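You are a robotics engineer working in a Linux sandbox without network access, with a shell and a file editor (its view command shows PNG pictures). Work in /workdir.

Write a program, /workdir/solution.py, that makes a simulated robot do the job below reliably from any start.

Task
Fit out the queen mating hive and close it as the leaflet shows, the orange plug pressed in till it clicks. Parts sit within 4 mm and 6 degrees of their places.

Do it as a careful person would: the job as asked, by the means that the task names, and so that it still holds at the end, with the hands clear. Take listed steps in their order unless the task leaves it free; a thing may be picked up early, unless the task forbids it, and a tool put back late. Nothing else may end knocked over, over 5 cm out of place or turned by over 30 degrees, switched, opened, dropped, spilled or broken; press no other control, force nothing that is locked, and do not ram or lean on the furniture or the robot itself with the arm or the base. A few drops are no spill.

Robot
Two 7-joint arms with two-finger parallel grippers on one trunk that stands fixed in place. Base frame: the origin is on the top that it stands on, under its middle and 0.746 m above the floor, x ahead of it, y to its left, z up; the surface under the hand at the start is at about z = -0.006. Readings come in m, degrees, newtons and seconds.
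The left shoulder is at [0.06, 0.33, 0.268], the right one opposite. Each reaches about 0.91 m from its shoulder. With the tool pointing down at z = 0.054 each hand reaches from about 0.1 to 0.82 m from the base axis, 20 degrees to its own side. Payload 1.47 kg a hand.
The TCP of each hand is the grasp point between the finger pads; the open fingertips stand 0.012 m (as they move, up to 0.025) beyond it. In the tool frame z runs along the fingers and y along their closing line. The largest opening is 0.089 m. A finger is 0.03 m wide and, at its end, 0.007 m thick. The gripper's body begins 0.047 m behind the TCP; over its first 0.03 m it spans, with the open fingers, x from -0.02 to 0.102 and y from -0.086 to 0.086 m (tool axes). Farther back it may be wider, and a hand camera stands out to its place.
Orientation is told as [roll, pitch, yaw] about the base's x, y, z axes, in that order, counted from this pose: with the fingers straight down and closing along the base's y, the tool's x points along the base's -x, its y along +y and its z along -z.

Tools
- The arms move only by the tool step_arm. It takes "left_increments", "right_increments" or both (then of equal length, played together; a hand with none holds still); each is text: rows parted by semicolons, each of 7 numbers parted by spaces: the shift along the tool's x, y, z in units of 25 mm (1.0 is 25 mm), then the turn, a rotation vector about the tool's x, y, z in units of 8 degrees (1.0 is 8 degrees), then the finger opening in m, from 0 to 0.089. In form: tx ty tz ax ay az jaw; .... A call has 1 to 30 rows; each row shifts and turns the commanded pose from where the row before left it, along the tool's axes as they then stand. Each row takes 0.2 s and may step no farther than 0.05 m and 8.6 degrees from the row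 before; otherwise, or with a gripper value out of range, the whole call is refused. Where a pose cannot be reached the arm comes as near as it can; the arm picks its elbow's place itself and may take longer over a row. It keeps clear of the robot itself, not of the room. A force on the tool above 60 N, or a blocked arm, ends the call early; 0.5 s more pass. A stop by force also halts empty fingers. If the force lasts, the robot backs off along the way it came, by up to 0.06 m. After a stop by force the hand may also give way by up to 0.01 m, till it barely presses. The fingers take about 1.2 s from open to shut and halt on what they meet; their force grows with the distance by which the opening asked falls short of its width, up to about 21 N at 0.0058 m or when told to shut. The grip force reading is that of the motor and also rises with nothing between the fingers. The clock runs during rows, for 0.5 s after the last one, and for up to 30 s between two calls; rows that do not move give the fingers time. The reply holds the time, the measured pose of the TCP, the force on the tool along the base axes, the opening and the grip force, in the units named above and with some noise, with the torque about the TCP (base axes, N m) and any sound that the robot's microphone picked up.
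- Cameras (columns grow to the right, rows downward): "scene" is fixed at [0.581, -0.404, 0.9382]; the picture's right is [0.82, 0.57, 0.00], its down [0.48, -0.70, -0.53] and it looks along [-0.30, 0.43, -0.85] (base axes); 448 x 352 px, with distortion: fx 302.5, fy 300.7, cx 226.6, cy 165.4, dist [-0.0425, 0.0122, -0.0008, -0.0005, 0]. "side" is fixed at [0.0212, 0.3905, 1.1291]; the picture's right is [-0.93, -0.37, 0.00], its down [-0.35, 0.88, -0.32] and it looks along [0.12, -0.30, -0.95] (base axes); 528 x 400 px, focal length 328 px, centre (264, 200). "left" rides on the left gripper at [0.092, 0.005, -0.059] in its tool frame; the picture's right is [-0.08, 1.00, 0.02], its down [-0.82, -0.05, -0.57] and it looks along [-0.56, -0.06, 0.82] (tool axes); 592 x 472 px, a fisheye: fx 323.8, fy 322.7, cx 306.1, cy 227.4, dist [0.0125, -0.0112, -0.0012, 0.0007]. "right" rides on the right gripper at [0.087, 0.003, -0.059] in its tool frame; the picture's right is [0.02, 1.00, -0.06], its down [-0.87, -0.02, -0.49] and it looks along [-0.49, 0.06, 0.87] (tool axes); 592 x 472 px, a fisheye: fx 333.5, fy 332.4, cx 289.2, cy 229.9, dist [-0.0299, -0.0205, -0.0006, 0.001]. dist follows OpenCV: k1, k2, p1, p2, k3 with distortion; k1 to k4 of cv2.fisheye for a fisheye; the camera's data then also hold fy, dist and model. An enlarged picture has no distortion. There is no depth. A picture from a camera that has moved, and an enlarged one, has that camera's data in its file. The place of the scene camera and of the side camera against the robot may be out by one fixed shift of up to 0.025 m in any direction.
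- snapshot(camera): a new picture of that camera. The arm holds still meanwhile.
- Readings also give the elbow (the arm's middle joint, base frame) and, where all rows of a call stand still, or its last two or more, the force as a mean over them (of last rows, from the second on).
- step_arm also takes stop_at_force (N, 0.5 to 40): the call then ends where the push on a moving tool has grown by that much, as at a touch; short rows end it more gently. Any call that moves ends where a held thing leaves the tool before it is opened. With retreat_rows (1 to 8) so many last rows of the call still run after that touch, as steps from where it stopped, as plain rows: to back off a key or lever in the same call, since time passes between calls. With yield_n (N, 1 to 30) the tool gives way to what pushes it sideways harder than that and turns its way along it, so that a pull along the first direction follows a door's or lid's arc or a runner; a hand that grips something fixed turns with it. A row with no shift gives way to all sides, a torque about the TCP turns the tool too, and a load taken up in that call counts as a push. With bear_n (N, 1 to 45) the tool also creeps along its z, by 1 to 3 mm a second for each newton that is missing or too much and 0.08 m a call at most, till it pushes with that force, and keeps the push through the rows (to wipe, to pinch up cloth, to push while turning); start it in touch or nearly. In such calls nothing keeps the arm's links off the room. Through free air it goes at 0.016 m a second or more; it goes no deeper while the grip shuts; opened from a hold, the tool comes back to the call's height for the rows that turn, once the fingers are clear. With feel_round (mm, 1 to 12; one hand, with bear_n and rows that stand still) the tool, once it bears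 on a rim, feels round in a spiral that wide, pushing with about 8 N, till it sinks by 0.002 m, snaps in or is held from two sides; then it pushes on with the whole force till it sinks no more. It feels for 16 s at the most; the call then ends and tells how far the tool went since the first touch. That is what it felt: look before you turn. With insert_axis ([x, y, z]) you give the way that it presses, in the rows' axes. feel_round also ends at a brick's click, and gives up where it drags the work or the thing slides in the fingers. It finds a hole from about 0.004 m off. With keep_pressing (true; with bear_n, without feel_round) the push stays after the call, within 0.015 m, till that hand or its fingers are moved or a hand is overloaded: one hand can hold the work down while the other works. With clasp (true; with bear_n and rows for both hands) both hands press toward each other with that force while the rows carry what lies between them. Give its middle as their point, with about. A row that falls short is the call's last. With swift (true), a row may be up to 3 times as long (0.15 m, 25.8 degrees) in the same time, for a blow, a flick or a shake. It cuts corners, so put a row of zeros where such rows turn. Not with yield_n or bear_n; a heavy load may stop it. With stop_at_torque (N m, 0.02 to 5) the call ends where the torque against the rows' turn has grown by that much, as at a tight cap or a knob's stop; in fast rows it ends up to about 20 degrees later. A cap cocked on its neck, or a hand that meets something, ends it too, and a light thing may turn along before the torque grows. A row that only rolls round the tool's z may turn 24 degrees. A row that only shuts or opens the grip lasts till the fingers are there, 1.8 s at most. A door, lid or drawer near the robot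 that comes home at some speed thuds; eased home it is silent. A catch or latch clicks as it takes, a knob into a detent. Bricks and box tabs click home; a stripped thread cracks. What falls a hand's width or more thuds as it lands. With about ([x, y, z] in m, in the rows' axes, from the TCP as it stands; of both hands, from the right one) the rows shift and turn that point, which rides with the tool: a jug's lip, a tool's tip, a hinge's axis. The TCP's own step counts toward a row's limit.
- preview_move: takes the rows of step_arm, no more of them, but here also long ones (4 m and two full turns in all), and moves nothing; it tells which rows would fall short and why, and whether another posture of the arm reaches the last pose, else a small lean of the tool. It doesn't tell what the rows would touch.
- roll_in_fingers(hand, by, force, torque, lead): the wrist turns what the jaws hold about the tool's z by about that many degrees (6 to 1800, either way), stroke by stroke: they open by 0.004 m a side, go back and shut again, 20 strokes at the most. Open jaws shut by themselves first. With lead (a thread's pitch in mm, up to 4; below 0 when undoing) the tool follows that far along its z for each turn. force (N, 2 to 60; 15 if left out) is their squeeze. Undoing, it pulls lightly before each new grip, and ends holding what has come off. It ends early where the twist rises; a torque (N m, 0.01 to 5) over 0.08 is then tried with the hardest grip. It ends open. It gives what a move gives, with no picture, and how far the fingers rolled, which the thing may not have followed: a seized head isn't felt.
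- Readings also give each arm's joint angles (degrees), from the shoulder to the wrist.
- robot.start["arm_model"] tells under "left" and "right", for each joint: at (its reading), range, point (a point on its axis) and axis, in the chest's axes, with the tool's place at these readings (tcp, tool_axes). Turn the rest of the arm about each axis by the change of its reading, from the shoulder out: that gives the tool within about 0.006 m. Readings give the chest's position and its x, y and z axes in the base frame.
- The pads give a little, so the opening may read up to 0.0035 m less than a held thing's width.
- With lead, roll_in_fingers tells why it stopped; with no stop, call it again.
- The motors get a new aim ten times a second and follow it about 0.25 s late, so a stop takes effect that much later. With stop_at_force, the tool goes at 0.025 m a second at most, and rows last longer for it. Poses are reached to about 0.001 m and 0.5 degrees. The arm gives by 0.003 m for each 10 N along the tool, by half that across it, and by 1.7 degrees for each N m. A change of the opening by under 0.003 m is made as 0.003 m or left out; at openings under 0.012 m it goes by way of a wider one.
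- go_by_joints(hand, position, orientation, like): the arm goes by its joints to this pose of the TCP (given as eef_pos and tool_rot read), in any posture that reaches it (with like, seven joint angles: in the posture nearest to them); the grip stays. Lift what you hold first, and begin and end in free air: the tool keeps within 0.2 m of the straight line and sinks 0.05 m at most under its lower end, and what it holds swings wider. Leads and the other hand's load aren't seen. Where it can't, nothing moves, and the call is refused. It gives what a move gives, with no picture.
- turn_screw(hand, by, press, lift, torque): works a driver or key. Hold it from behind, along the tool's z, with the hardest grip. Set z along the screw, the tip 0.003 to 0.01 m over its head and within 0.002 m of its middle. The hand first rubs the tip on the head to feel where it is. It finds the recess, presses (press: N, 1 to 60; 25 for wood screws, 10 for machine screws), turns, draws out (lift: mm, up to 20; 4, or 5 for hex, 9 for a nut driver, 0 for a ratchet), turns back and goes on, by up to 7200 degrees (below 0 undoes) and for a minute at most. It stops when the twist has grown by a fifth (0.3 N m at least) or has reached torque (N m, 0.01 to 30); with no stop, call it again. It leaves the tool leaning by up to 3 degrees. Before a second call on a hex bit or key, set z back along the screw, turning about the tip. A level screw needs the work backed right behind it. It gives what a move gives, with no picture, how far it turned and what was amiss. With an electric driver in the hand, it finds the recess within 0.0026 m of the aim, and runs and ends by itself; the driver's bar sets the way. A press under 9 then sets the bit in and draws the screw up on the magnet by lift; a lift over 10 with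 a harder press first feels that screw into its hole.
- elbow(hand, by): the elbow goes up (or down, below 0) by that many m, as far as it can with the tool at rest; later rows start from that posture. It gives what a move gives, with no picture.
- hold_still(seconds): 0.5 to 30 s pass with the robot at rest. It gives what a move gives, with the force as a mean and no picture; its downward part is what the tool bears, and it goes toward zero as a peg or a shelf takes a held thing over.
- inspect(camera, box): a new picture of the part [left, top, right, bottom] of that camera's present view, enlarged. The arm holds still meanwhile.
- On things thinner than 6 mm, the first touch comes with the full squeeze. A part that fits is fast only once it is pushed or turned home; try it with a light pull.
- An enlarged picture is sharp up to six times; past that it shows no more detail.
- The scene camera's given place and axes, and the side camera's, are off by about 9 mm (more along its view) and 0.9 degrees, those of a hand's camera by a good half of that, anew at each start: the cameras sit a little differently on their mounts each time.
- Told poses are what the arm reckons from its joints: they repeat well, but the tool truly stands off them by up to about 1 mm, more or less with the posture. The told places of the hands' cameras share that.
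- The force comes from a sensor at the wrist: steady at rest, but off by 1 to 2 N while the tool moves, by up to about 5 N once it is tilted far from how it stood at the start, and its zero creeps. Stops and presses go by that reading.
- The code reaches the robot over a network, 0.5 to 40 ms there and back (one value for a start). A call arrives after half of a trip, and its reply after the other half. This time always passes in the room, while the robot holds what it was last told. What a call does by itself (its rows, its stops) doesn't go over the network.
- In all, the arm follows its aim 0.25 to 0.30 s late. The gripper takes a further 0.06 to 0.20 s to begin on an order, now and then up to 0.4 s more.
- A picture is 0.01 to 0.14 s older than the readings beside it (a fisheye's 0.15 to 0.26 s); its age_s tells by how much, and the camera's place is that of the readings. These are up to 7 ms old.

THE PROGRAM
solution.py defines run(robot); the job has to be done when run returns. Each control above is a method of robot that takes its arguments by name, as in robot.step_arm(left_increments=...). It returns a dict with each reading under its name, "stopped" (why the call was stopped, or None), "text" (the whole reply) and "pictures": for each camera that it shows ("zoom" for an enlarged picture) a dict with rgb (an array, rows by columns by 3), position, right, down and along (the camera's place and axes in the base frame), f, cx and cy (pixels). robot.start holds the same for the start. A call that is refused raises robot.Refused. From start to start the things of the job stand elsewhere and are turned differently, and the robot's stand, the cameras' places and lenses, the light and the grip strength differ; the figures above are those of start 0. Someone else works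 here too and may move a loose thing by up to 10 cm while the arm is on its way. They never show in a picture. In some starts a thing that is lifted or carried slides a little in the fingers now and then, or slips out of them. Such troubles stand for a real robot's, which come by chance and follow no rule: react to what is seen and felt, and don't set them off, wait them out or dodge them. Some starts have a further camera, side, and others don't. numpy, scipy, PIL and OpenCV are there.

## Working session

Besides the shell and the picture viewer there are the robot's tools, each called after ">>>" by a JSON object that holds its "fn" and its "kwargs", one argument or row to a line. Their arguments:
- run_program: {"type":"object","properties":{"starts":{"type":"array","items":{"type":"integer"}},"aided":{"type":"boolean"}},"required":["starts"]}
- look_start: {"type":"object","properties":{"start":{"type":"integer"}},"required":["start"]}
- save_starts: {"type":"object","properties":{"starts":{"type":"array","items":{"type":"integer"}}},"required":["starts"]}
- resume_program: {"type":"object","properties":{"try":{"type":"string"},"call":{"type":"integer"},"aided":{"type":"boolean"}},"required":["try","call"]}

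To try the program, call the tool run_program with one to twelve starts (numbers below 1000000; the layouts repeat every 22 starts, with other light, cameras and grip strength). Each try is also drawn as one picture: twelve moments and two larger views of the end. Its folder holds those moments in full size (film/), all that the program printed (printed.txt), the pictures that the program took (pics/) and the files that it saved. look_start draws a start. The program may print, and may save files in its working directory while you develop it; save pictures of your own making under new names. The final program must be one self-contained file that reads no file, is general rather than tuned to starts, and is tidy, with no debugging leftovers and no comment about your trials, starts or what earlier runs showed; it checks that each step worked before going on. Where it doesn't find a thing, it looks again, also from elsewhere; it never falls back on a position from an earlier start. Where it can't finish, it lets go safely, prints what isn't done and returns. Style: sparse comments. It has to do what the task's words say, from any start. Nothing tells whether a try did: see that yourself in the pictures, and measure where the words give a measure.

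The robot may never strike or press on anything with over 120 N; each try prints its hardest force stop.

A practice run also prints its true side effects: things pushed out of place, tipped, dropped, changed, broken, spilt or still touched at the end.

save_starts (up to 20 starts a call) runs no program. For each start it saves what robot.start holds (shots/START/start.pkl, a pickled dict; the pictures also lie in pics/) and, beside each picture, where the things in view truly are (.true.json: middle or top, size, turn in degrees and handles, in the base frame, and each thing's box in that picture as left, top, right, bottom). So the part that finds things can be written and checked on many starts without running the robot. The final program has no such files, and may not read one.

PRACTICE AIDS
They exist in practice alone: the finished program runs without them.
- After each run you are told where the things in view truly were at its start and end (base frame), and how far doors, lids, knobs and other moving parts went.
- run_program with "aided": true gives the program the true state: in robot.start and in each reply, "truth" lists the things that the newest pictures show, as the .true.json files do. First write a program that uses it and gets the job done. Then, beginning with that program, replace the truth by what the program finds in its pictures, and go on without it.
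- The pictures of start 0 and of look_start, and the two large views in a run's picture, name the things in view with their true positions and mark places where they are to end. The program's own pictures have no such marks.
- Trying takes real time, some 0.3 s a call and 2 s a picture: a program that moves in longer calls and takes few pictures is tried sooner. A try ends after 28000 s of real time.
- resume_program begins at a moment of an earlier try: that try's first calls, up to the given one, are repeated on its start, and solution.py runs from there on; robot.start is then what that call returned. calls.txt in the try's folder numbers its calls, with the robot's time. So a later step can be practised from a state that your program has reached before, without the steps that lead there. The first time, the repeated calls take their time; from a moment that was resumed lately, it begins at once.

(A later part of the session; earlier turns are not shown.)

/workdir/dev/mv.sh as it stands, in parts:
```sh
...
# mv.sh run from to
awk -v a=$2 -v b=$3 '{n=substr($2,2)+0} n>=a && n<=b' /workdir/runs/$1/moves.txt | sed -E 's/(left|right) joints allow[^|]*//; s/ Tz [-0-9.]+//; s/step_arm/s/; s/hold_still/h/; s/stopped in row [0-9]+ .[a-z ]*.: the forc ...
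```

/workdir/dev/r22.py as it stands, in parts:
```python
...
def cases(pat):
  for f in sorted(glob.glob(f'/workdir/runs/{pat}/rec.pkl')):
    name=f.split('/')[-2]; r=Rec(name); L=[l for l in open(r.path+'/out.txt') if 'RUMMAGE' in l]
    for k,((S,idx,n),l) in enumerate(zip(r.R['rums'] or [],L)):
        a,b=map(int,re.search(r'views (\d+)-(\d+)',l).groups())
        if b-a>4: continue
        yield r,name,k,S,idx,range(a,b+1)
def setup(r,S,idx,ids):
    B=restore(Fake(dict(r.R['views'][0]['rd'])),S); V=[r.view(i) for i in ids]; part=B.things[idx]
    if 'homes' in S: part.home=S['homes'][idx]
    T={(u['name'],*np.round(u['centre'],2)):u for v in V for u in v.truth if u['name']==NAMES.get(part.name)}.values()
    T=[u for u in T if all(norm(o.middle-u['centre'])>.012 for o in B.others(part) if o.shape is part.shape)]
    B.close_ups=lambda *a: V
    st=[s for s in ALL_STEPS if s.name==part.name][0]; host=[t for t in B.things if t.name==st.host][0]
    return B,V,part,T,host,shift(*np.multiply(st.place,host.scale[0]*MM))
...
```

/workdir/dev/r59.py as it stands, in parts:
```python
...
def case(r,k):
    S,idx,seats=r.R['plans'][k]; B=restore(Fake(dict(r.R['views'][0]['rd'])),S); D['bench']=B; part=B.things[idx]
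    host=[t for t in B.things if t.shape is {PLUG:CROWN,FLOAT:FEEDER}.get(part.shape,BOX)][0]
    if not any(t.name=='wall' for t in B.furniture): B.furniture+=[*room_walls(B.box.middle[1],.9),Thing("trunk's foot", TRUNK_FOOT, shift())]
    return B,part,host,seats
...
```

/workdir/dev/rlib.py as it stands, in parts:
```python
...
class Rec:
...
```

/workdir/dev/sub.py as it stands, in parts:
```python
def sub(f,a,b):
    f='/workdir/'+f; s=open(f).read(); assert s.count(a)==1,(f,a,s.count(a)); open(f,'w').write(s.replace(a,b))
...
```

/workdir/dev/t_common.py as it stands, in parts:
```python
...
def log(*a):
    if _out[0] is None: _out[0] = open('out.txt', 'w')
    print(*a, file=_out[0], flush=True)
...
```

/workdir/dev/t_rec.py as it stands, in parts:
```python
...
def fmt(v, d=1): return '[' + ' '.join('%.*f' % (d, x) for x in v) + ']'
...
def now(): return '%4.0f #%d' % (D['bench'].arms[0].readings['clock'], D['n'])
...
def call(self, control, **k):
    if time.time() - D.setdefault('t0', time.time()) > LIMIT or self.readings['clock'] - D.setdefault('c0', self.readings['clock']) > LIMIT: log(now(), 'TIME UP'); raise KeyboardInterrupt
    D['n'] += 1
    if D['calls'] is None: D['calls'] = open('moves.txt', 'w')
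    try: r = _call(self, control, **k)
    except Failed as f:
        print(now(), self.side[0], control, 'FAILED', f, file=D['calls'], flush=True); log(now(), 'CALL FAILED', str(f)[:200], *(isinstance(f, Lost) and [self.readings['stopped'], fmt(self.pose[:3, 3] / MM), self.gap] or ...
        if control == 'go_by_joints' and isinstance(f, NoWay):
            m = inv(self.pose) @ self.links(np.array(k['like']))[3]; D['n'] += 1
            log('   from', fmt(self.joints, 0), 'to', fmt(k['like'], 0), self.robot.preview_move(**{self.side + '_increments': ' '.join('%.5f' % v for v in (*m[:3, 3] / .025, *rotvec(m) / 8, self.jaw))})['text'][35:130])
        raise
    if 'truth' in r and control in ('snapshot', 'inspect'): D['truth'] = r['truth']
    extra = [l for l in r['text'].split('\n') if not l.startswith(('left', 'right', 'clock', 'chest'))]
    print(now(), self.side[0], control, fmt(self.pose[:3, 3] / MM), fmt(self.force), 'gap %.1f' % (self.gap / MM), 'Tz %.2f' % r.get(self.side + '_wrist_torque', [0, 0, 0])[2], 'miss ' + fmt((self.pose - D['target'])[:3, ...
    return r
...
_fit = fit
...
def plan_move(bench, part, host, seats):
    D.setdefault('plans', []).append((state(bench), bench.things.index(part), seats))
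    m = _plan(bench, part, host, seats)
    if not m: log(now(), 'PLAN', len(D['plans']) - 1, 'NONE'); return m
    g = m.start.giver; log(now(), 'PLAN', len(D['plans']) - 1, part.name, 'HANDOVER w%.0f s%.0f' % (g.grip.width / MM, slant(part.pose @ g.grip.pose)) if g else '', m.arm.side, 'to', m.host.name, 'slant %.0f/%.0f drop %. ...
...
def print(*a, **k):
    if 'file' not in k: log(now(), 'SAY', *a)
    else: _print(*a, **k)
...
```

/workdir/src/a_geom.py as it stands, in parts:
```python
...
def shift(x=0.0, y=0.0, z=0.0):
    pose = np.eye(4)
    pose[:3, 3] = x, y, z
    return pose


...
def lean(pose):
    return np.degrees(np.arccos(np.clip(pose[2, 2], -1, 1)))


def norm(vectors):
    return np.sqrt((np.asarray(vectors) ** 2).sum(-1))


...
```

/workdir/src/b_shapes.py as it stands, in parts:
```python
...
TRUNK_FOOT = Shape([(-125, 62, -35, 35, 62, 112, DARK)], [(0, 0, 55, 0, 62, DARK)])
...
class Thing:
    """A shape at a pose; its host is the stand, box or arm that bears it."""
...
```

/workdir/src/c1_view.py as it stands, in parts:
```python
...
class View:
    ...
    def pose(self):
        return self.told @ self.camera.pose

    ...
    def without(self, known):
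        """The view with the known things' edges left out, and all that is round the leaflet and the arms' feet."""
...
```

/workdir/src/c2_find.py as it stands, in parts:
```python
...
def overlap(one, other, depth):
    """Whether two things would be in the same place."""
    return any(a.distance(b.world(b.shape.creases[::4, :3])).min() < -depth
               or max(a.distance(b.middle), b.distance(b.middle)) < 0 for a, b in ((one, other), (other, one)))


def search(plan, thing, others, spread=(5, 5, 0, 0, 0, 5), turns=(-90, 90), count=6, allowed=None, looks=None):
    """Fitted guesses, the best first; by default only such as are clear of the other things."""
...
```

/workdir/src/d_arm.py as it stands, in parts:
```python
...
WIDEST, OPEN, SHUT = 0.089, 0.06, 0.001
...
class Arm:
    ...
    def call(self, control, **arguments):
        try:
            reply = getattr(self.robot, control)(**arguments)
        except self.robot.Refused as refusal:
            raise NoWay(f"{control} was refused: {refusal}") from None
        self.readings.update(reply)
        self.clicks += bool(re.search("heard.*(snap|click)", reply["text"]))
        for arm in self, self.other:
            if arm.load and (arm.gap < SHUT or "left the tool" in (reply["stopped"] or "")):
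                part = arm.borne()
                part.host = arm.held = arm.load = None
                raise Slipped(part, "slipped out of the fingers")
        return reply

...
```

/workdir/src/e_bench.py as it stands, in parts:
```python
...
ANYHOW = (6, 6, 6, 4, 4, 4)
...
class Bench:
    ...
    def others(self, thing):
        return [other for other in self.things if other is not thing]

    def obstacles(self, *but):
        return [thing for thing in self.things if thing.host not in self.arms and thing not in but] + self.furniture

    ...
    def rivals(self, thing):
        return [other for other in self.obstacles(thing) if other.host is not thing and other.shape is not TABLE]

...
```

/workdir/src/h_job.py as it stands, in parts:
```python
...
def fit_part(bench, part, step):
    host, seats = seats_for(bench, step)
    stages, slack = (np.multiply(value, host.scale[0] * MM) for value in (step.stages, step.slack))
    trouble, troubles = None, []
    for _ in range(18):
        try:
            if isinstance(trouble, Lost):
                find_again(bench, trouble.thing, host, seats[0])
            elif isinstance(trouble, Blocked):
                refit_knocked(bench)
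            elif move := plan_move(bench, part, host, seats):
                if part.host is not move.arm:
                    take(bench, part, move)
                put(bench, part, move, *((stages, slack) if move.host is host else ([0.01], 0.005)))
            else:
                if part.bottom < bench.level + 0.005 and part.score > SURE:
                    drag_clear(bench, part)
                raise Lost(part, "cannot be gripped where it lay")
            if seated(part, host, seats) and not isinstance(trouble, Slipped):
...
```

```bash
cd /workdir/dev; tail -n 12 /tmp/a.txt | cut -c1-170 | tail -8; cat > r61.py <<'E'
from r59 import *
import r22
r0=Rec('035_start257'); good=case(r0,1)[1]; bad=case(r0,3)[1]
print(good.pose[:3,:3].T.ravel(),bad.pose[:3,:3].T.ravel())
for r,name,k,S,idx,ids in r22.cases('035_start257'):
    B,V,part,T,host,seat=r22.setup(r,S,idx,ids); o=[]
    for trunk in 0,1:
        B.furniture+=[Thing("trunk's foot", TRUNK_FOOT, shift())]*trunk
        W=[v.without(B.rivals(part)) for v in V]
        for g in good,bad: s=solution._fit(g,W,ANYHOW,B.others(part)); o.append('%.2f%s'%(s.score,[t.name for t in B.obstacles(part) if overlap(s,t,.005)] or ''))
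    print(k,*o)
E
python3 r61.py; sed -n 60,75p ../src/c1_view.py; grep -n -A8 "^def overlap" ../src/*.py
```

```text
216 18 15
219
21
17
   11 crown board HANDOVER w20 s15 right to box slant 49/30 drop 0 cost 4.9  ->  right to box slant 19/0 drop 0 cost 0.1
   12 crown board HANDOVER w20 s30 left to box slant 42/15 drop 0 cost 3.1  ->  left to box slant 28/0 drop 0 cost 0.1
   14 plug  right to table slant 15/15 drop 0 cost 0.7  ->  right to table slant 0/0 drop 0 cost 1.0
   15 plug  right to crown board slant 60/30 drop 4 cost 2.7  ->  right to table slant 0/0 drop 0 cost 0.9
[-0.   -0.01  1.    0.93 -0.36 -0.    0.36  0.93  0.01] [ 0.   -0.02 -1.    0.94 -0.35  0.01 -0.35 -0.93  0.02]
0 0.55 0.51 0.58 0.51
1 0.39 0.40 0.42 0.41
2 0.58 0.55 0.58 0.55
3 0.50 0.51 0.56 0.54
4 0.39 0.39 0.41 0.41
5 0.44 0.46 0.47 0.49
6 0.69 0.66 0.71 0.67
        return image[rows, columns]

    def shows(self, points, pixels):
        return self.sample(self.sight, pixels) > norm(points - self.eye)

    def covers(self, thing):
        return self.shows(thing.outline(), self.pixels(thing.outline())).mean() > 0.6

    def without(self, known):
        """The view with the known things' edges left out, and all that is round the leaflet and the arms' feet."""
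        view = copy.copy(self)
        view.sight = self.sight.copy()
        for thing in known:
            for pixel in np.rint(self.pixels(thing.edges(self.eye, known)[0])).astype(int).tolist():
                cv2.circle(view.sight, pixel, 25 if thing.shape in VAGUE else 3, 0, -1)
        return view
../src/c2_find.py:149:def overlap(one, other, depth):
../src/c2_find.py-150-    """Whether two things would be in the same place."""
../src/c2_find.py-151-    return any(a.distance(b.world(b.shape.creases[::4, :3])).min() < -depth
../src/c2_find.py-152-               or max(a.distance(b.middle), b.distance(b.middle)) < 0 for a, b in ((one, other), (other, one)))
../src/c2_find.py-153-
../src/c2_find.py-154-
../src/c2_find.py-155-def search(plan, thing, others, spread=(5, 5, 0, 0, 0, 5), turns=(-90, 90), count=6, allowed=None, looks=None):
../src/c2_find.py-156-    """Fitted guesses, the best first; by default only such as are clear of the other things."""
../src/c2_find.py-157-    def clear(guess):
```

```bash
cd /workdir/dev; PYTHONPATH=. python3 - <<'E'
from sub import sub
sub('src/h_job.py','''    for _ in range(18):
        try:
''','''    for _ in range(18):
        lies_badly = len(troubles) % 4 == 3 and not part.host and lean(part.pose) > 20
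        try:
''')
sub('src/h_job.py','elif move := plan_move(bench, part, host, seats):','elif not lies_badly and (move := plan_move(bench, part, host, seats)):')
sub('src/d_arm.py','''        for arm in self, self.other:
            if arm.load and (arm.gap < SHUT or "left the tool" in (reply["stopped"] or "")):
''','''        stopped = reply["stopped"] or ""
        if "arm was blocked" in stopped:
            self.shunned.append(self.joints)
        for arm in self, self.other:
            if arm.load and (arm.gap < SHUT or "left the tool" in stopped):
''')
sub('dev/t_rec.py','''    if 'truth' in r and''','''    if 'leant' in r['text']: log(now(), 'LEANT', fmt(self.joints, 0), re.search('the .* leant.*', r['text']).group(0)[:70])
    if 'truth' in r and''')
E
cd ..; ./build.sh t_common t_rec; cat runs/03[345]_*/moves.txt | sed 's/.*Tz [-0-9.]* //; s/miss \[[^]]*\][0-9.]*//' | tr '|' '\n' | sed 's/[-0-9.]\+/N/g; s/left\|right/H/g; s/^ *//; s/ *$//' | cut -c1-110 | sort | uniq -c | sort -rn | head -32
```

```text
  26266 
   2735 N times; it has an f, cx and cy of its own
   1715 taken
   1161 head pan, tilt: [N, N]
    915 stopped in row N (H hand): the force on the tool changed by as much as was asked; the commanded pose now lies 
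    544 stops so far: N
    419 hardest press of base, trunk or arm so far: N N
     39 the H forearm leant on something, up to N N
     38 N #N l go_by_joints FAILED go_by_joints was refused: it found no way there; nothing moved
     32 heard: snap
     30 N #N r go_by_joints FAILED go_by_joints was refused: it found no way there; nothing moved
      8 stopped in row N (H hand): the arm was blocked (forearm on something outside); the commanded pose is now the m
      3 N #N l step_arm FAILED the crown board slipped out of the fingers
      2 N #N r step_arm FAILED the feeder slipped out of the fingers
      1 stopped (H hand): the arm was blocked (forearm on something outside); the commanded pose is now the measured o
      1 N #N l step_arm FAILED the float slipped out of the fingers
      1 N #N l step_arm FAILED the feeder slipped out of the fingers
      1 N #N l hold_still FAILED the excluder slipped out of the fingers
      1 N #N l go_by_joints FAILED the float slipped out of the fingers
```

```bash
cd /workdir; cat > dev/miss.py <<'E'
import re,glob,sys,numpy as np
for f in sorted(glob.glob('/workdir/runs/%s/moves.txt'%sys.argv[1])):
    o=[]
    for l in open(f):
        m=re.search(r'#(\d+) (\w) step_arm \[(.*?)\].*miss \[(.*?)\]([\d.]+)',l)
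        if m and 'stopped' not in l and (np.linalg.norm(np.array(m.group(4).split(),float))>6 or float(m.group(5))>3): o.append('#%s %s at %s miss %s %s'%(m.group(1),m.group(2),np.array(m.group(3).split(),float).round().astype(int),np.array(m.group(4).split(),float).round().astype(int),m.group(5)))
    if o: print(f[14:26],len(o),*o[:2],sep=' | ')
E
python3 dev/miss.py '03[345]_*'
```

```text
033_start198 | 10 | #141 r at [276  24 160] miss [ 1  0 52] 0.2 | #173 r at [273  53 161] miss [ 1  0 49] 0.2
033_start199 | 9 | #102 r at [427 -58 165] miss [ 0 -1 56] 0.5 | #135 l at [426 -28 164] miss [ 1  0 52] 0.2
033_start201 | 4 | #143 r at [ 378 -304  167] miss [ 0  0 60] 0.3 | #169 r at [ 352 -288  168] miss [ 0 -1 56] 0.3
033_start203 | 10 | #158 r at [355  14 166] miss [ 0  0 54] 0.2 | #193 l at [357 -14 167] miss [-1  0 50] 0.2
033_start204 | 9 | #132 r at [ 434 -121  169] miss [ 0  0 59] 0.4 | #163 r at [438 -89 172] miss [ 1  0 54] 0.5
033_start206 | 11 | #180 r at [ 506 -225  172] miss [-1  0 56] 0.2 | #212 r at [ 489 -250  169] miss [ 1  0 51] 0.3
033_start209 | 10 | #159 l at [389  92 157] miss [ 0  1 51] 0.3 | #191 r at [418  97 157] miss [ 0 -1 48] 0.1
033_start210 | 10 | #107 r at [365 -33 160] miss [ 0  0 52] 0.2 | #139 r at [393 -30 157] miss [ 0  1 47] 0.5
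033_start212 | 16 | #113 r at [ 482 -278  171] miss [ 1  0 56] 0.1 | #143 r at [ 472 -306  173] miss [-1  0 52] 0.5
033_start215 | 5 | #161 r at [440 170 172] miss [ 0  2 58] 0.1 | #193 l at [470 174 172] miss [-2  0 54] 0.1
033_start216 | 8 | #134 r at [ 319 -225  164] miss [ 0  1 55] 0.3 | #166 r at [ 290 -218  167] miss [ 0  0 50] 0.4
033_start219 | 10 | #121 l at [462  -9 161] miss [-1  0 54] 0.5 | #153 r at [454  20 162] miss [-1  0 49] 0.3
034_start207 | 8 | #123 l at [436 378 157] miss [ 0 -1 45] 0.3 | #163 l at [437 378 146] miss [ 1  0 44] 0.2
034_start208 | 9 | #130 r at [370 242 141] miss [ 0  0 44] 0.4 | #163 l at [345 234 146] miss [ 0  1 42] 0.2
034_start213 | 9 | #148 r at [ 401 -138  153] miss [ 0 -1 46] 0.1 | #178 r at [ 375 -137  155] miss [ 0 -1 43] 0.2
034_start218 | 7 | #147 l at [338 215 148] miss [ 0  0 48] 0.3 | #188 l at [365 208 146] miss [ 0 -1 44] 0.4
034_start222 | 8 | #131 l at [351 -44 154] miss [ 0  1 44] 0.1 | #159 l at [378 -44 148] miss [ 1  1 40] 0.2
034_start224 | 8 | #161 r at [323 -28 157] miss [ 0 -1 47] 0.1 | #190 r at [350 -31 147] miss [ 0  0 42] 0.2
034_start227 | 10 | #178 l at [ 374 -109  139] miss [ 0  0 43] 0.4 | #212 r at [ 402 -112  139] miss [-2  2 39] 0.2
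034_start229 | 8 | #130 l at [436 378 147] miss [ 0  0 44] 0.3 | #163 l at [409 375 146] miss [ 0 -2 40] 0.3
034_start230 | 8 | #173 r at [370 242 143] miss [ 0  0 44] 0.1 | #209 l at [344 233 146] miss [ 0  0 40] 0.2
034_start235 | 12 | #131 r at [ 402 -139  153] miss [ 0 -1 46] 0.3 | #159 r at [ 375 -137  154] miss [ 0  0 42] 0.2
034_start240 | 8 | #149 l at [338 213 148] miss [ 0  0 48] 0.4 | #181 l at [364 207 146] miss [-1 -1 44] 0.4
034_start244 | 10 | #129 l at [352 -45 153] miss [ 1  1 44] 0.1 | #159 l at [379 -43 149] miss [ 0  2 40] 0.2
035_start246 | 8 | #129 r at [323 -29 150] miss [ 0 -1 46] 0.2 | #163 r at [297 -30 146] miss [ 0  0 42] 0.4
035_start249 | 14 | #191 l at [ 374 -109  138] miss [ 0 -1 42] 0.1 | #221 r at [ 402 -113  143] miss [-1  0 40] 0.3
035_start251 | 9 | #114 l at [436 380 146] miss [ 0  1 44] 0.2 | #147 l at [410 377 148] miss [ 0  0 41] 0.2
035_start252 | 8 | #132 r at [370 240 142] miss [ 0  0 44] 0.3 | #166 l at [345 231 144] miss [ 0 -1 39] 0.3
035_start257 | 28 | #149 r at [ 61 -59 130] miss [-1 -4 62] 0.1 | #152 r at [ 61 -59 129] miss [-1 -4 62] 0.1
035_start262 | 8 | #118 l at [338 213 149] miss [ 0 -1 49] 0.1 | #150 l at [364 206 152] miss [-1 -1 48] 0.2
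035_start266 | 9 | #123 l at [353 -43 150] miss [ 1  0 44] 0.3 | #155 l at [380 -45 149] miss [ 0  1 40] 0.2
035_start268 | 8 | #147 r at [324 -27 152] miss [ 0 -1 46] 0.3 | #176 r at [352 -32 152] miss [-1 -1 44] 0.1
035_start271 | 9 | #142 l at [ 375 -109  139] miss [ 1  0 43] 0.4 | #177 r at [ 405 -115  137] miss [ 0 -1 39] 0.5
035_start273 | 8 | #137 l at [435 377 146] miss [ 0 -1 44] 0.2 | #269 l at [408 377 151] miss [-1 -1 42] 0.2
035_start274 | 11 | #116 r at [371 242 142] miss [ 0  0 44] 0.2 | #150 l at [345 236 145] miss [ 0  1 41] 0.2
035_start279 | 9 | #164 r at [ 403 -136  155] miss [ 0  0 47] 0.4 | #197 r at [ 376 -135  152] miss [ 0  0 42] 0.2
```

>>> {"fn": "run_program", "kwargs": {
  "starts": [257,249,284,288,290,293,295,296,301,306,310,312]
}}

```text
start 257: the program ran to its end; ended at 1544 s after 878 calls; force stops 0; side effects: none; picture: runs/036_start257/film.png
truly, at the start (base frame, m): blue hive box middle [0.398, -0.065, 0.056], turned -98.0 degrees; comb frame middle [0.413, -0.372, 0.056], turned -113.0 degrees; comb frame middle [0.406, -0.423, 0.056], turned 82.0 degrees; comb frame middle [0.399, -0.473, 0.056], turned 82.0 degrees; comb frame middle [0.392, -0.524, 0.056], turned 82.0 degrees; wire queen excluder middle [0.42, -0.325, 0.053], turned -98.0 degrees; white syrup feeder middle [0.056, -0.195, 0.046], turned -89.0 degrees; cork float middle [0.113, -0.536, 0.043], turned -105.0 degrees; cork float middle [0.189, -0.377, 0.043], turned 161.0 degrees; crown board middle [0.216, 0.42, 0.011], turned -16.0 degrees; narrow feeder lid middle [0.235, -0.001, 0.011], turned -86.0 degrees; hive roof middle [0.481, 0.26, 0.036], turned -82.0 degrees; orange queen cell plug middle [0.128, 0.199, 0.005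], turned 78.0 degrees; frame stand middle [0.406, -0.422, 0.046], turned -98.0 degrees; plug block middle [0.304, 0.092, 0.014], turned -64.0 degrees; leaflet middle [0.714, -0.192, 0.133], turned -96.0 degrees
truly, at the end (base frame, m): blue hive box middle [0.398, -0.065, 0.056], turned -98.0 degrees; comb frame middle [0.409, -0.082, 0.062], turned -98.0 degrees; comb frame middle [0.425, 0.015, 0.062], turned 82.0 degrees; comb frame middle [0.42, -0.018, 0.062], turned 82.0 degrees; comb frame middle [0.415, -0.05, 0.062], turned -98.0 degrees; wire queen excluder middle [0.406, -0.107, 0.059], turned -98.0 degrees; white syrup feeder middle [0.403, -0.141, 0.058], turned -98.0 degrees; cork float middle [0.43, -0.146, 0.059], turned -9.0 degrees; cork float middle [0.378, -0.137, 0.059], turned -98.0 degrees; crown board middle [0.416, -0.035, 0.125], turned -98.0 degrees; hive roof middle [0.414, -0.067, 0.133], turned 82.0 degrees; frame stand middle [0.404, -0.423, 0.046], turned -97.0 degrees

start 249: the program ran to its end; ended at 1066 s after 681 calls; force stops 0; side effects: none; picture: runs/036_start249/film.png
truly, at the start (base frame, m): blue hive box middle [0.369, -0.037, 0.049], turned -97.0 degrees; comb frame middle [0.42, -0.329, 0.049], turned -63.0 degrees; comb frame middle [0.44, -0.384, 0.049], turned -73.0 degrees; comb frame middle [0.455, -0.43, 0.049], turned -68.0 degrees; comb frame middle [0.471, -0.481, 0.049], turned -64.0 degrees; wire queen excluder middle [0.404, -0.284, 0.046], turned -71.0 degrees; white syrup feeder middle [0.141, -0.111, 0.039], turned -153.0 degrees; cork float middle [0.258, -0.396, 0.035], turned 43.0 degrees; cork float middle [0.133, -0.515, 0.035], turned 40.0 degrees; crown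 board middle [0.253, 0.36, 0.004], turned 11.0 degrees; narrow feeder lid middle [0.403, 0.165, 0.004], turned -91.0 degrees; hive roof middle [0.519, 0.326, 0.029], turned 76.0 degrees; orange queen cell plug middle [0.536, 0.06, 0.001], turned 133.0 degrees; frame stand middle [0.436, -0.376, 0.039], turned -71.0 degrees; plug block middle [0.28, 0.13, 0.009], turned -48.0 degrees; leaflet middle [0.716, -0.036, 0.13], turned -95.0 degrees
truly, at the end (base frame, m): blue hive box middle [0.369, -0.037, 0.049], turned -97.0 degrees; comb frame middle [0.38, -0.054, 0.054], turned -97.0 degrees; comb frame middle [0.393, 0.041, 0.054], turned -97.0 degrees; comb frame middle [0.388, 0.009, 0.054], turned -97.0 degrees; comb frame middle [0.386, -0.022, 0.054], turned -97.0 degrees; wire queen excluder middle [0.378, -0.078, 0.051], turned -97.0 degrees; white syrup feeder middle [0.374, -0.11, 0.05], turned 83.0 degrees; cork float middle [0.347, -0.106, 0.051], turned 172.0 degrees; cork float middle [0.402, -0.113, 0.051], turned 83.0 degrees; crown board middle [0.387, -0.006, 0.115], turned 83.0 degrees; narrow feeder lid middle [0.373, -0.111, 0.115], turned 83.0 degrees; hive roof middle [0.384, -0.039, 0.123], turned -98.0 degrees

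start 284: the program ran to its end; ended at 1143 s after 732 calls; force stops 0; side effects: none; picture: runs/036_start284/film.png
truly, at the start (base frame, m): blue hive box middle [0.334, 0.289, 0.052], turned -98.0 degrees; comb frame middle [0.421, -0.03, 0.054], turned 95.0 degrees; comb frame middle [0.425, -0.078, 0.054], turned 95.0 degrees; comb frame middle [0.429, -0.125, 0.054], turned 89.0 degrees; comb frame middle [0.433, -0.173, 0.054], turned 78.0 degrees; wire queen excluder middle [0.418, 0.015, 0.051], turned -85.0 degrees; white syrup feeder middle [0.286, -0.23, 0.041], turned 4.0 degrees; cork float middle [0.53, 0.167, 0.038], turned 81.0 degrees; cork float middle [0.27, -0.054, 0.038], turned -151.0 degrees; crown board middle [0.174, 0.698, 0.005], turned -115.0 degrees; narrow feeder lid middle [0.122, 0.166, 0.005], turned -55.0 degrees; hive roof middle [0.544, 0.637, 0.031], turned 31.0 degrees; orange queen cell plug middle [0.529, 0.321, -0.001], turned 139.0 degrees; frame stand middle [0.425, -0.077, 0.042], turned -85.0 degrees; plug block middle [0.279, 0.475, 0.01], turned -76.0 degrees; leaflet middle [0.674, 0.188, 0.131], turned -92.0 degrees
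truly, at the end (base frame, m): blue hive box middle [0.334, 0.288, 0.052], turned -98.0 degrees; comb frame middle [0.351, 0.303, 0.057], turned -98.0 degrees; comb frame middle [0.361, 0.369, 0.057], turned 82.0 degrees; comb frame middle [0.346, 0.27, 0.057], turned 82.0 degrees; comb frame middle [0.356, 0.336, 0.057], turned 82.0 degrees; wire queen excluder middle [0.343, 0.245, 0.054], turned -98.0 degrees; white syrup feeder middle [0.339, 0.211, 0.053], turned -98.0 degrees; cork float middle [0.365, 0.208, 0.055], turned -98.0 degrees; cork float middle [0.311, 0.216, 0.055], turned -7.0 degrees; narrow feeder lid middle [0.338, 0.21, 0.122], turned -98.0 degrees; hive roof middle [0.349, 0.286, 0.13], turned -98.0 degrees; orange queen cell plug middle [0.353, 0.32, 0.11], turned 2.0 degrees; plug block middle [0.279, 0.475, 0.01], turned -76.0 degrees

start 288: the program ran to its end; ended at 1326 s after 839 calls; force stops 0; side effects: none; picture: runs/036_start288/film.png
truly, at the start (base frame, m): blue hive box middle [0.342, 0.028, 0.059], turned -94.0 degrees; comb frame middle [0.541, 0.396, 0.063], turned -148.0 degrees; comb frame middle [0.589, 0.409, 0.063], turned -165.0 degrees; comb frame middle [0.636, 0.422, 0.063], turned 19.0 degrees; comb frame middle [0.684, 0.435, 0.063], turned -165.0 degrees; wire queen excluder middle [0.477, 0.381, 0.06], turned -170.0 degrees; white syrup feeder middle [0.221, -0.201, 0.049], turned 8.0 degrees; cork float middle [0.537, 0.063, 0.045], turned -150.0 degrees; cork float middle [0.181, -0.075, 0.045], turned -63.0 degrees; crown board middle [0.231, 0.334, 0.014], turned -8.0 degrees; narrow feeder lid middle [0.124, 0.147, 0.014], turned -8.0 degrees; hive roof middle [0.454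, -0.3, 0.039], turned -106.0 degrees; orange queen cell plug middle [0.196, 0.044, 0.01], turned 169.0 degrees; frame stand middle [0.588, 0.409, 0.05], turned 15.0 degrees; leaflet middle [0.708, 0.0, 0.135], turned -91.0 degrees; plug block middle [0.241, 0.192, 0.019], turned 83.0 degrees
truly, at the end (base frame, m): blue hive box middle [0.342, 0.028, 0.059], turned -94.0 degrees; comb frame middle [0.357, 0.044, 0.064], turned 86.0 degrees; comb frame middle [0.363, 0.109, 0.064], turned -94.0 degrees; comb frame middle [0.355, 0.011, 0.064], turned -94.0 degrees; comb frame middle [0.359, 0.077, 0.064], turned 86.0 degrees; wire queen excluder middle [0.355, -0.012, 0.061], turned 86.0 degrees; white syrup feeder middle [0.352, -0.043, 0.06], turned -94.0 degrees; cork float middle [0.379, -0.044, 0.061], turned 86.0 degrees; cork float middle [0.325, -0.04, 0.061], turned 86.0 degrees; crown board middle [0.359, 0.06, 0.126], turned -94.0 degrees; narrow feeder lid middle [0.351, -0.046, 0.126], turned 86.0 degrees; hive roof middle [0.357, 0.027, 0.133], turned -94.0 degrees; orange queen cell plug middle [0.359, 0.06, 0.114], turned 134.0 degrees

start 290: the program ran to its end; ended at 1107 s after 711 calls; force stops 0; side effects: none; picture: runs/036_start290/film.png
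truly, at the start (base frame, m): blue hive box middle [0.312, 0.045, 0.055], turned -93.0 degrees; comb frame middle [0.393, -0.205, 0.053], turned 85.0 degrees; comb frame middle [0.389, -0.255, 0.053], turned -80.0 degrees; comb frame middle [0.385, -0.305, 0.053], turned 85.0 degrees; comb frame middle [0.38, -0.356, 0.053], turned -84.0 degrees; wire queen excluder middle [0.397, -0.158, 0.051], turned -95.0 degrees; white syrup feeder middle [0.182, -0.45, 0.045], turned -2.0 degrees; cork float middle [0.291, -0.474, 0.041], turned -83.0 degrees; cork float middle [0.152, -0.106, 0.041], turned 87.0 degrees; crown board middle [0.25, 0.378, 0.01], turned -12.0 degrees; narrow feeder lid middle [0.13, 0.066, 0.01], turned 29.0 degrees; hive roof middle [0.466, 0.37, 0.035], turned -92.0 degrees; orange queen cell plug middle [0.467, 0.021, 0.006], turned 73.0 degrees; frame stand middle [0.389, -0.254, 0.044], turned -95.0 degrees; leaflet middle [0.62, -0.1, 0.136], turned -99.0 degrees; plug block middle [0.261, 0.232, 0.012], turned -121.0 degrees
truly, at the end (base frame, m): blue hive box middle [0.313, 0.041, 0.055], turned -93.0 degrees; comb frame middle [0.327, 0.058, 0.06], turned -92.0 degrees; comb frame middle [0.332, 0.123, 0.06], turned -92.0 degrees; comb frame middle [0.33, 0.091, 0.06], turned -92.0 degrees; comb frame middle [0.327, 0.024, 0.06], turned -93.0 degrees; wire queen excluder middle [0.326, 0.001, 0.057], turned -93.0 degrees; white syrup feeder middle [0.324, -0.033, 0.056], turned 87.0 degrees; cork float middle [0.352, -0.036, 0.058], turned 87.0 degrees; cork float middle [0.297, -0.033, 0.058], turned 178.0 degrees; crown board middle [0.328, 0.072, 0.123], turned 87.0 degrees; narrow feeder lid middle [0.325, -0.034, 0.123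], turned -93.0 degrees; hive roof middle [0.328, 0.042, 0.131], turned 87.0 degrees

start 293: the program ran to its end; ended at 1013 s after 637 calls; force stops 0; side effects: none; picture: runs/036_start293/film.png
truly, at the start (base frame, m): blue hive box middle [0.369, -0.037, 0.049], turned -97.0 degrees; comb frame middle [0.42, -0.329, 0.049], turned -63.0 degrees; comb frame middle [0.44, -0.384, 0.049], turned -73.0 degrees; comb frame middle [0.455, -0.43, 0.049], turned -68.0 degrees; comb frame middle [0.471, -0.481, 0.049], turned -64.0 degrees; wire queen excluder middle [0.404, -0.284, 0.046], turned -71.0 degrees; white syrup feeder middle [0.141, -0.111, 0.039], turned -153.0 degrees; cork float middle [0.258, -0.396, 0.035], turned 43.0 degrees; cork float middle [0.133, -0.515, 0.035], turned 40.0 degrees; crown board middle [0.253, 0.36, 0.004], turned 11.0 degrees; narrow feeder lid middle [0.403, 0.165, 0.004], turned -91.0 degrees; hive roof middle [0.519, 0.326, 0.029], turned 76.0 degrees; orange queen cell plug middle [0.534, 0.061, 0.001], turned 138.0 degrees; frame stand middle [0.436, -0.376, 0.039], turned -71.0 degrees; plug block middle [0.28, 0.13, 0.009], turned -48.0 degrees
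truly, at the end (base frame, m): blue hive box middle [0.369, -0.039, 0.049], turned -97.0 degrees; comb frame middle [0.382, -0.056, 0.054], turned -97.0 degrees; comb frame middle [0.393, 0.039, 0.054], turned -97.0 degrees; comb frame middle [0.385, -0.023, 0.054], turned -98.0 degrees; comb frame middle [0.389, 0.008, 0.054], turned -97.0 degrees; wire queen excluder middle [0.379, -0.079, 0.051], turned -97.0 degrees; white syrup feeder middle [0.373, -0.112, 0.05], turned 83.0 degrees; cork float middle [0.347, -0.107, 0.051], turned -98.0 degrees; cork float middle [0.398, -0.114, 0.051], turned 81.0 degrees; crown board middle [0.388, -0.008, 0.115], turned 83.0 degrees; narrow feeder lid middle [0.375, -0.113, 0.115], turned 83.0 degrees; hive roof middle [0.385, -0.04, 0.123], turned -97.0 degrees

start 295: the program ran to its end; ended at 1061 s after 692 calls; force stops 0; side effects: none; picture: runs/036_start295/film.png
truly, at the start (base frame, m): blue hive box middle [0.456, 0.307, 0.055], turned 94.0 degrees; comb frame middle [0.426, 0.035, 0.056], turned 102.0 degrees; comb frame middle [0.437, -0.013, 0.056], turned 102.0 degrees; comb frame middle [0.447, -0.061, 0.056], turned 114.0 degrees; comb frame middle [0.458, -0.109, 0.056], turned 102.0 degrees; wire queen excluder middle [0.416, 0.08, 0.053], turned -78.0 degrees; white syrup feeder middle [0.2, -0.153, 0.045], turned -40.0 degrees; cork float middle [0.119, 0.116, 0.042], turned 68.0 degrees; cork float middle [0.378, -0.247, 0.042], turned 157.0 degrees; crown board middle [0.044, 0.647, 0.01], turned -119.0 degrees; narrow feeder lid middle [0.05, 0.458, 0.01], turned 77.0 degrees; hive roof middle [0.574, 0.65, 0.035], turned -86.0 degrees; orange queen cell plug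 middle [0.218, 0.212, 0.007], turned -43.0 degrees; frame stand middle [0.437, -0.012, 0.045], turned -78.0 degrees; plug block middle [0.213, 0.463, 0.013], turned -85.0 degrees; leaflet middle [0.688, 0.215, 0.137], turned -91.0 degrees
truly, at the end (base frame, m): blue hive box middle [0.456, 0.306, 0.055], turned 94.0 degrees; comb frame middle [0.443, 0.288, 0.06], turned -86.0 degrees; comb frame middle [0.446, 0.224, 0.06], turned 94.0 degrees; comb frame middle [0.44, 0.32, 0.06], turned -86.0 degrees; comb frame middle [0.445, 0.255, 0.06], turned -86.0 degrees; wire queen excluder middle [0.438, 0.345, 0.057], turned 94.0 degrees; white syrup feeder middle [0.438, 0.379, 0.057], turned -86.0 degrees; cork float middle [0.464, 0.38, 0.058], turned 94.0 degrees; cork float middle [0.411, 0.376, 0.058], turned -178.0 degrees; crown board middle [0.444, 0.272, 0.123], turned -86.0 degrees; narrow feeder lid middle [0.436, 0.379, 0.123], turned 94.0 degrees; hive roof middle [0.441, 0.306, 0.13], turned -86.0 degrees; plug block middle [0.213, 0.463, 0.013], turned -85.0 degrees

start 296: the program ran to its end; ended at 1232 s after 748 calls; force stops 0; side effects: none; picture: runs/036_start296/film.png
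truly, at the start (base frame, m): blue hive box middle [0.401, 0.174, 0.051], turned 103.0 degrees; comb frame middle [0.476, -0.113, 0.051], turned 75.0 degrees; comb frame middle [0.46, -0.166, 0.051], turned 85.0 degrees; comb frame middle [0.449, -0.214, 0.051], turned 76.0 degrees; comb frame middle [0.437, -0.262, 0.051], turned 93.0 degrees; wire queen excluder middle [0.483, -0.073, 0.048], turned -104.0 degrees; white syrup feeder middle [0.235, 0.057, 0.041], turned -26.0 degrees; cork float middle [0.071, -0.067, 0.038], turned 179.0 degrees; cork float middle [0.248, -0.312, 0.038], turned -50.0 degrees; crown board middle [0.165, 0.54, 0.006], turned 0.0 degrees; narrow feeder lid middle [0.272, 0.394, 0.006], turned 93.0 degrees; hive roof middle [0.507, 0.5, 0.031], turned 87.0 degrees; orange queen cell plug middle [0.195, 0.247, 0.0], turned 81.0 degrees; frame stand middle [0.461, -0.165, 0.041], turned -104.0 degrees; leaflet middle [0.704, 0.125, 0.118], turned -98.0 degrees; plug block middle [0.255, 0.287, 0.011], turned -89.0 degrees
truly, at the end (base frame, m): blue hive box middle [0.401, 0.175, 0.051], turned 103.0 degrees; comb frame middle [0.384, 0.187, 0.056], turned -77.0 degrees; comb frame middle [0.406, 0.093, 0.056], turned 103.0 degrees; comb frame middle [0.398, 0.124, 0.056], turned 103.0 degrees; comb frame middle [0.392, 0.155, 0.056], turned 103.0 degrees; wire queen excluder middle [0.378, 0.209, 0.053], turned -77.0 degrees; white syrup feeder middle [0.372, 0.24, 0.052], turned -77.0 degrees; cork float middle [0.398, 0.245, 0.054], turned 103.0 degrees; cork float middle [0.345, 0.234, 0.054], turned -168.0 degrees; crown board middle [0.395, 0.14, 0.118], turned -77.0 degrees; narrow feeder lid middle [0.371, 0.243,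 0.118], turned 103.0 degrees; hive roof middle [0.387, 0.172, 0.126], turned 103.0 degrees

start 301: the program ran to its end; ended at 1114 s after 700 calls; force stops 0; side effects: none; picture: runs/036_start301/film.png
truly, at the start (base frame, m): blue hive box middle [0.398, -0.065, 0.056], turned -98.0 degrees; comb frame middle [0.413, -0.373, 0.056], turned -113.0 degrees; comb frame middle [0.406, -0.423, 0.056], turned 82.0 degrees; comb frame middle [0.399, -0.473, 0.056], turned 82.0 degrees; comb frame middle [0.392, -0.524, 0.056], turned 82.0 degrees; wire queen excluder middle [0.42, -0.325, 0.053], turned -98.0 degrees; white syrup feeder middle [0.056, -0.195, 0.046], turned -89.0 degrees; cork float middle [0.113, -0.536, 0.043], turned -105.0 degrees; cork float middle [0.189, -0.377, 0.043], turned 161.0 degrees; crown board middle [0.216, 0.42, 0.011], turned -16.0 degrees; narrow feeder lid middle [0.235, -0.001, 0.011], turned -86.0 degrees; hive roof middle [0.481, 0.259, 0.036], turned -82.0 degrees; orange queen cell plug middle [0.125, 0.195, 0.007], turned 148.0 degrees; plug block middle [0.304, 0.092, 0.014], turned -64.0 degrees; frame stand middle [0.406, -0.422, 0.046], turned -98.0 degrees; leaflet middle [0.714, -0.192, 0.133], turned -96.0 degrees
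truly, at the end (base frame, m): blue hive box middle [0.398, -0.066, 0.056], turned -98.0 degrees; comb frame middle [0.41, -0.084, 0.062], turned 82.0 degrees; comb frame middle [0.424, 0.014, 0.062], turned 82.0 degrees; comb frame middle [0.42, -0.018, 0.062], turned -98.0 degrees; comb frame middle [0.414, -0.051, 0.062], turned -98.0 degrees; wire queen excluder middle [0.407, -0.108, 0.059], turned -98.0 degrees; white syrup feeder middle [0.403, -0.141, 0.058], turned -98.0 degrees; cork float middle [0.428, -0.145, 0.059], turned -8.0 degrees; cork float middle [0.377, -0.135, 0.059], turned -98.0 degrees; crown board middle [0.416, -0.036, 0.125], turned -98.0 degrees; narrow feeder lid middle [0.402, -0.141, 0.125], turned 82.0 degrees; hive roof middle [0.413, -0.068, 0.133], turned 82.0 degrees; frame stand middle [0.406, -0.422, 0.046], turned -98.0 degrees

start 306: the program ran to its end; ended at 1436 s after 846 calls; force stops 0; side effects: none; picture: runs/036_start306/film.png
truly, at the start (base frame, m): blue hive box middle [0.334, 0.289, 0.052], turned -98.0 degrees; comb frame middle [0.421, -0.03, 0.054], turned 95.0 degrees; comb frame middle [0.425, -0.077, 0.054], turned 95.0 degrees; comb frame middle [0.429, -0.125, 0.054], turned 89.0 degrees; comb frame middle [0.433, -0.173, 0.054], turned 78.0 degrees; wire queen excluder middle [0.418, 0.015, 0.051], turned -85.0 degrees; white syrup feeder middle [0.286, -0.23, 0.041], turned 4.0 degrees; cork float middle [0.53, 0.167, 0.038], turned 81.0 degrees; cork float middle [0.27, -0.054, 0.038], turned -151.0 degrees; crown board middle [0.174, 0.698, 0.005], turned -115.0 degrees; narrow feeder lid middle [0.122, 0.166, 0.005], turned -55.0 degrees; hive roof middle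 [0.544, 0.637, 0.031], turned 31.0 degrees; orange queen cell plug middle [0.526, 0.321, -0.001], turned 139.0 degrees; frame stand middle [0.425, -0.077, 0.042], turned -85.0 degrees; plug block middle [0.279, 0.475, 0.01], turned -76.0 degrees; leaflet middle [0.674, 0.189, 0.131], turned -92.0 degrees
truly, at the end (base frame, m): blue hive box middle [0.334, 0.288, 0.052], turned -98.0 degrees; comb frame middle [0.356, 0.337, 0.057], turned -98.0 degrees; comb frame middle [0.36, 0.37, 0.057], turned 82.0 degrees; comb frame middle [0.351, 0.304, 0.057], turned 82.0 degrees; comb frame middle [0.347, 0.271, 0.057], turned 82.0 degrees; wire queen excluder middle [0.343, 0.246, 0.054], turned -98.0 degrees; white syrup feeder middle [0.338, 0.211, 0.053], turned -98.0 degrees; cork float middle [0.365, 0.205, 0.055], turned 172.0 degrees; cork float middle [0.309, 0.216, 0.055], turned 172.0 degrees; crown board middle [0.352, 0.319, 0.122], turned 82.0 degrees; narrow feeder lid middle [0.339, 0.21, 0.122], turned -98.0 degrees; hive roof middle [0.349, 0.286, 0.13], turned -98.0 degrees; orange queen cell plug middle [0.352, 0.319, 0.11], turned -41.0 degrees; plug block middle [0.279, 0.475, 0.01], turned -76.0 degrees

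start 310: the program ran to its end; ended at 1122 s after 755 calls; force stops 0; side effects: none; picture: runs/036_start310/film.png
truly, at the start (base frame, m): blue hive box middle [0.342, 0.028, 0.059], turned -94.0 degrees; comb frame middle [0.541, 0.396, 0.063], turned -148.0 degrees; comb frame middle [0.589, 0.409, 0.063], turned -165.0 degrees; comb frame middle [0.636, 0.422, 0.063], turned 19.0 degrees; comb frame middle [0.684, 0.435, 0.063], turned -165.0 degrees; wire queen excluder middle [0.477, 0.381, 0.06], turned -170.0 degrees; white syrup feeder middle [0.221, -0.201, 0.049], turned 8.0 degrees; cork float middle [0.537, 0.063, 0.045], turned -150.0 degrees; cork float middle [0.181, -0.075, 0.045], turned -63.0 degrees; crown board middle [0.231, 0.334, 0.014], turned -8.0 degrees; narrow feeder lid middle [0.124, 0.147, 0.014], turned -8.0 degrees; hive roof middle [0.454, -0.3, 0.039], turned -106.0 degrees; orange queen cell plug middle [0.194, 0.038, 0.01], turned 170.0 degrees; leaflet middle [0.708, 0.0, 0.135], turned -91.0 degrees; plug block middle [0.241, 0.192, 0.019], turned 83.0 degrees
truly, at the end (base frame, m): blue hive box middle [0.342, 0.028, 0.059], turned -94.0 degrees; comb frame middle [0.362, 0.108, 0.064], turned -94.0 degrees; comb frame middle [0.356, 0.011, 0.064], turned 86.0 degrees; comb frame middle [0.358, 0.045, 0.064], turned -94.0 degrees; comb frame middle [0.36, 0.076, 0.064], turned 86.0 degrees; wire queen excluder middle [0.355, -0.012, 0.061], turned 86.0 degrees; white syrup feeder middle [0.352, -0.044, 0.06], turned -93.0 degrees; cork float middle [0.326, -0.043, 0.061], turned 86.0 degrees; cork float middle [0.379, -0.044, 0.061], turned 87.0 degrees; crown board middle [0.358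, 0.06, 0.126], turned -94.0 degrees; narrow feeder lid middle [0.352, -0.046, 0.126], turned -94.0 degrees; hive roof middle [0.357, 0.028, 0.133], turned 86.0 degrees; orange queen cell plug middle [0.358, 0.06, 0.114], turned 6.0 degrees

start 312: the program ran to its end; ended at 1150 s after 755 calls; force stops 0; side effects: none; picture: runs/036_start312/film.png
truly, at the start (base frame, m): blue hive box middle [0.312, 0.045, 0.055], turned -92.0 degrees; comb frame middle [0.393, -0.205, 0.053], turned 85.0 degrees; comb frame middle [0.389, -0.255, 0.053], turned -80.0 degrees; comb frame middle [0.385, -0.305, 0.053], turned 85.0 degrees; comb frame middle [0.381, -0.356, 0.053], turned -84.0 degrees; wire queen excluder middle [0.397, -0.158, 0.051], turned -95.0 degrees; white syrup feeder middle [0.182, -0.45, 0.045], turned -2.0 degrees; cork float middle [0.291, -0.474, 0.041], turned -83.0 degrees; cork float middle [0.152, -0.106, 0.041], turned 87.0 degrees; crown board middle [0.249, 0.378, 0.01], turned -12.0 degrees; narrow feeder lid middle [0.13, 0.066, 0.01], turned 29.0 degrees; hive roof middle [0.466, 0.37, 0.035], turned -92.0 degrees; orange queen cell plug middle [0.463, 0.021, 0.003], turned 161.0 degrees; frame stand middle [0.389, -0.254, 0.044], turned -95.0 degrees; leaflet middle [0.62, -0.1, 0.136], turned -99.0 degrees; plug block middle [0.261, 0.232, 0.012], turned -121.0 degrees
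truly, at the end (base frame, m): blue hive box middle [0.315, 0.041, 0.055], turned -92.0 degrees; comb frame middle [0.328, 0.025, 0.06], turned -92.0 degrees; comb frame middle [0.332, 0.122, 0.06], turned -92.0 degrees; comb frame middle [0.33, 0.057, 0.06], turned -92.0 degrees; comb frame middle [0.331, 0.091, 0.06], turned 88.0 degrees; wire queen excluder middle [0.329, 0.0, 0.057], turned -92.0 degrees; white syrup feeder middle [0.327, -0.03, 0.056], turned 88.0 degrees; cork float middle [0.3, -0.029, 0.058], turned 88.0 degrees; cork float middle [0.353, -0.033, 0.058], turned 88.0 degrees; crown board middle [0.329, 0.072, 0.123], turned 88.0 degrees; narrow feeder lid middle [0.326, -0.035, 0.123], turned -92.0 degrees; hive roof middle [0.33, 0.04, 0.131], turned 88.0 degrees; orange queen cell plug middle [0.329, 0.072, 0.111], turned -36.0 degrees
```

```bash
cd /workdir; grep -E "SAY|Trace|LEANT" runs/036_*/out.txt | cut -c15-190 | sed 's/.out.txt:/ /'; sed -i 's/if m and .stopped. not in l and (/if m and "stopped" not in l and not (float(m.group(3).split()[2])>130 and abs(float(m.group(4).split()[2]))>6) and (/' dev/miss.py; python3 dev/miss.py '036_*'; grep -c "heard: snap" runs/036_*/moves.txt | cut -d: -f2 | paste -sd' '; grep -h "heard" runs/036_*/moves.txt | grep -v "heard: snap" | cut -c1-200
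```

```text
257  558 #322 SAY frame: the frame slipped out of the fingers
257  581 #341 SAY frame: the frame cannot be gripped where it lay
257  771 #440 SAY frame: the frame slipped out of the fingers
257  849 #474 SAY frame: the frame slipped out of the fingers
257  922 #503 SAY frame: the frame is not between the fingers
257  948 #521 SAY frame: the frame cannot be gripped where it lay
257 1048 #549 SAY frame: the frame is not between the fingers
288 1070 #690 SAY plug: the plug is not where it was
290  846 #552 SAY plug: the plug is not between the fingers
293  822 #517 SAY plug: the plug is not where it was
296  653 #393 SAY frame: the frame cannot be gripped where it lay
296  994 #603 SAY crown board: the crown board is not where it was
306  292 #160 SAY float: the float slipped out of the fingers
306  372 #187 SAY float: the float has something in its way
306  990 #573 SAY lid: the lid slipped out of the fingers
306 1100 #630 SAY crown board: the crown board is not where it was
1 1 1 1 1 1 1 1 1 1 1 1
```

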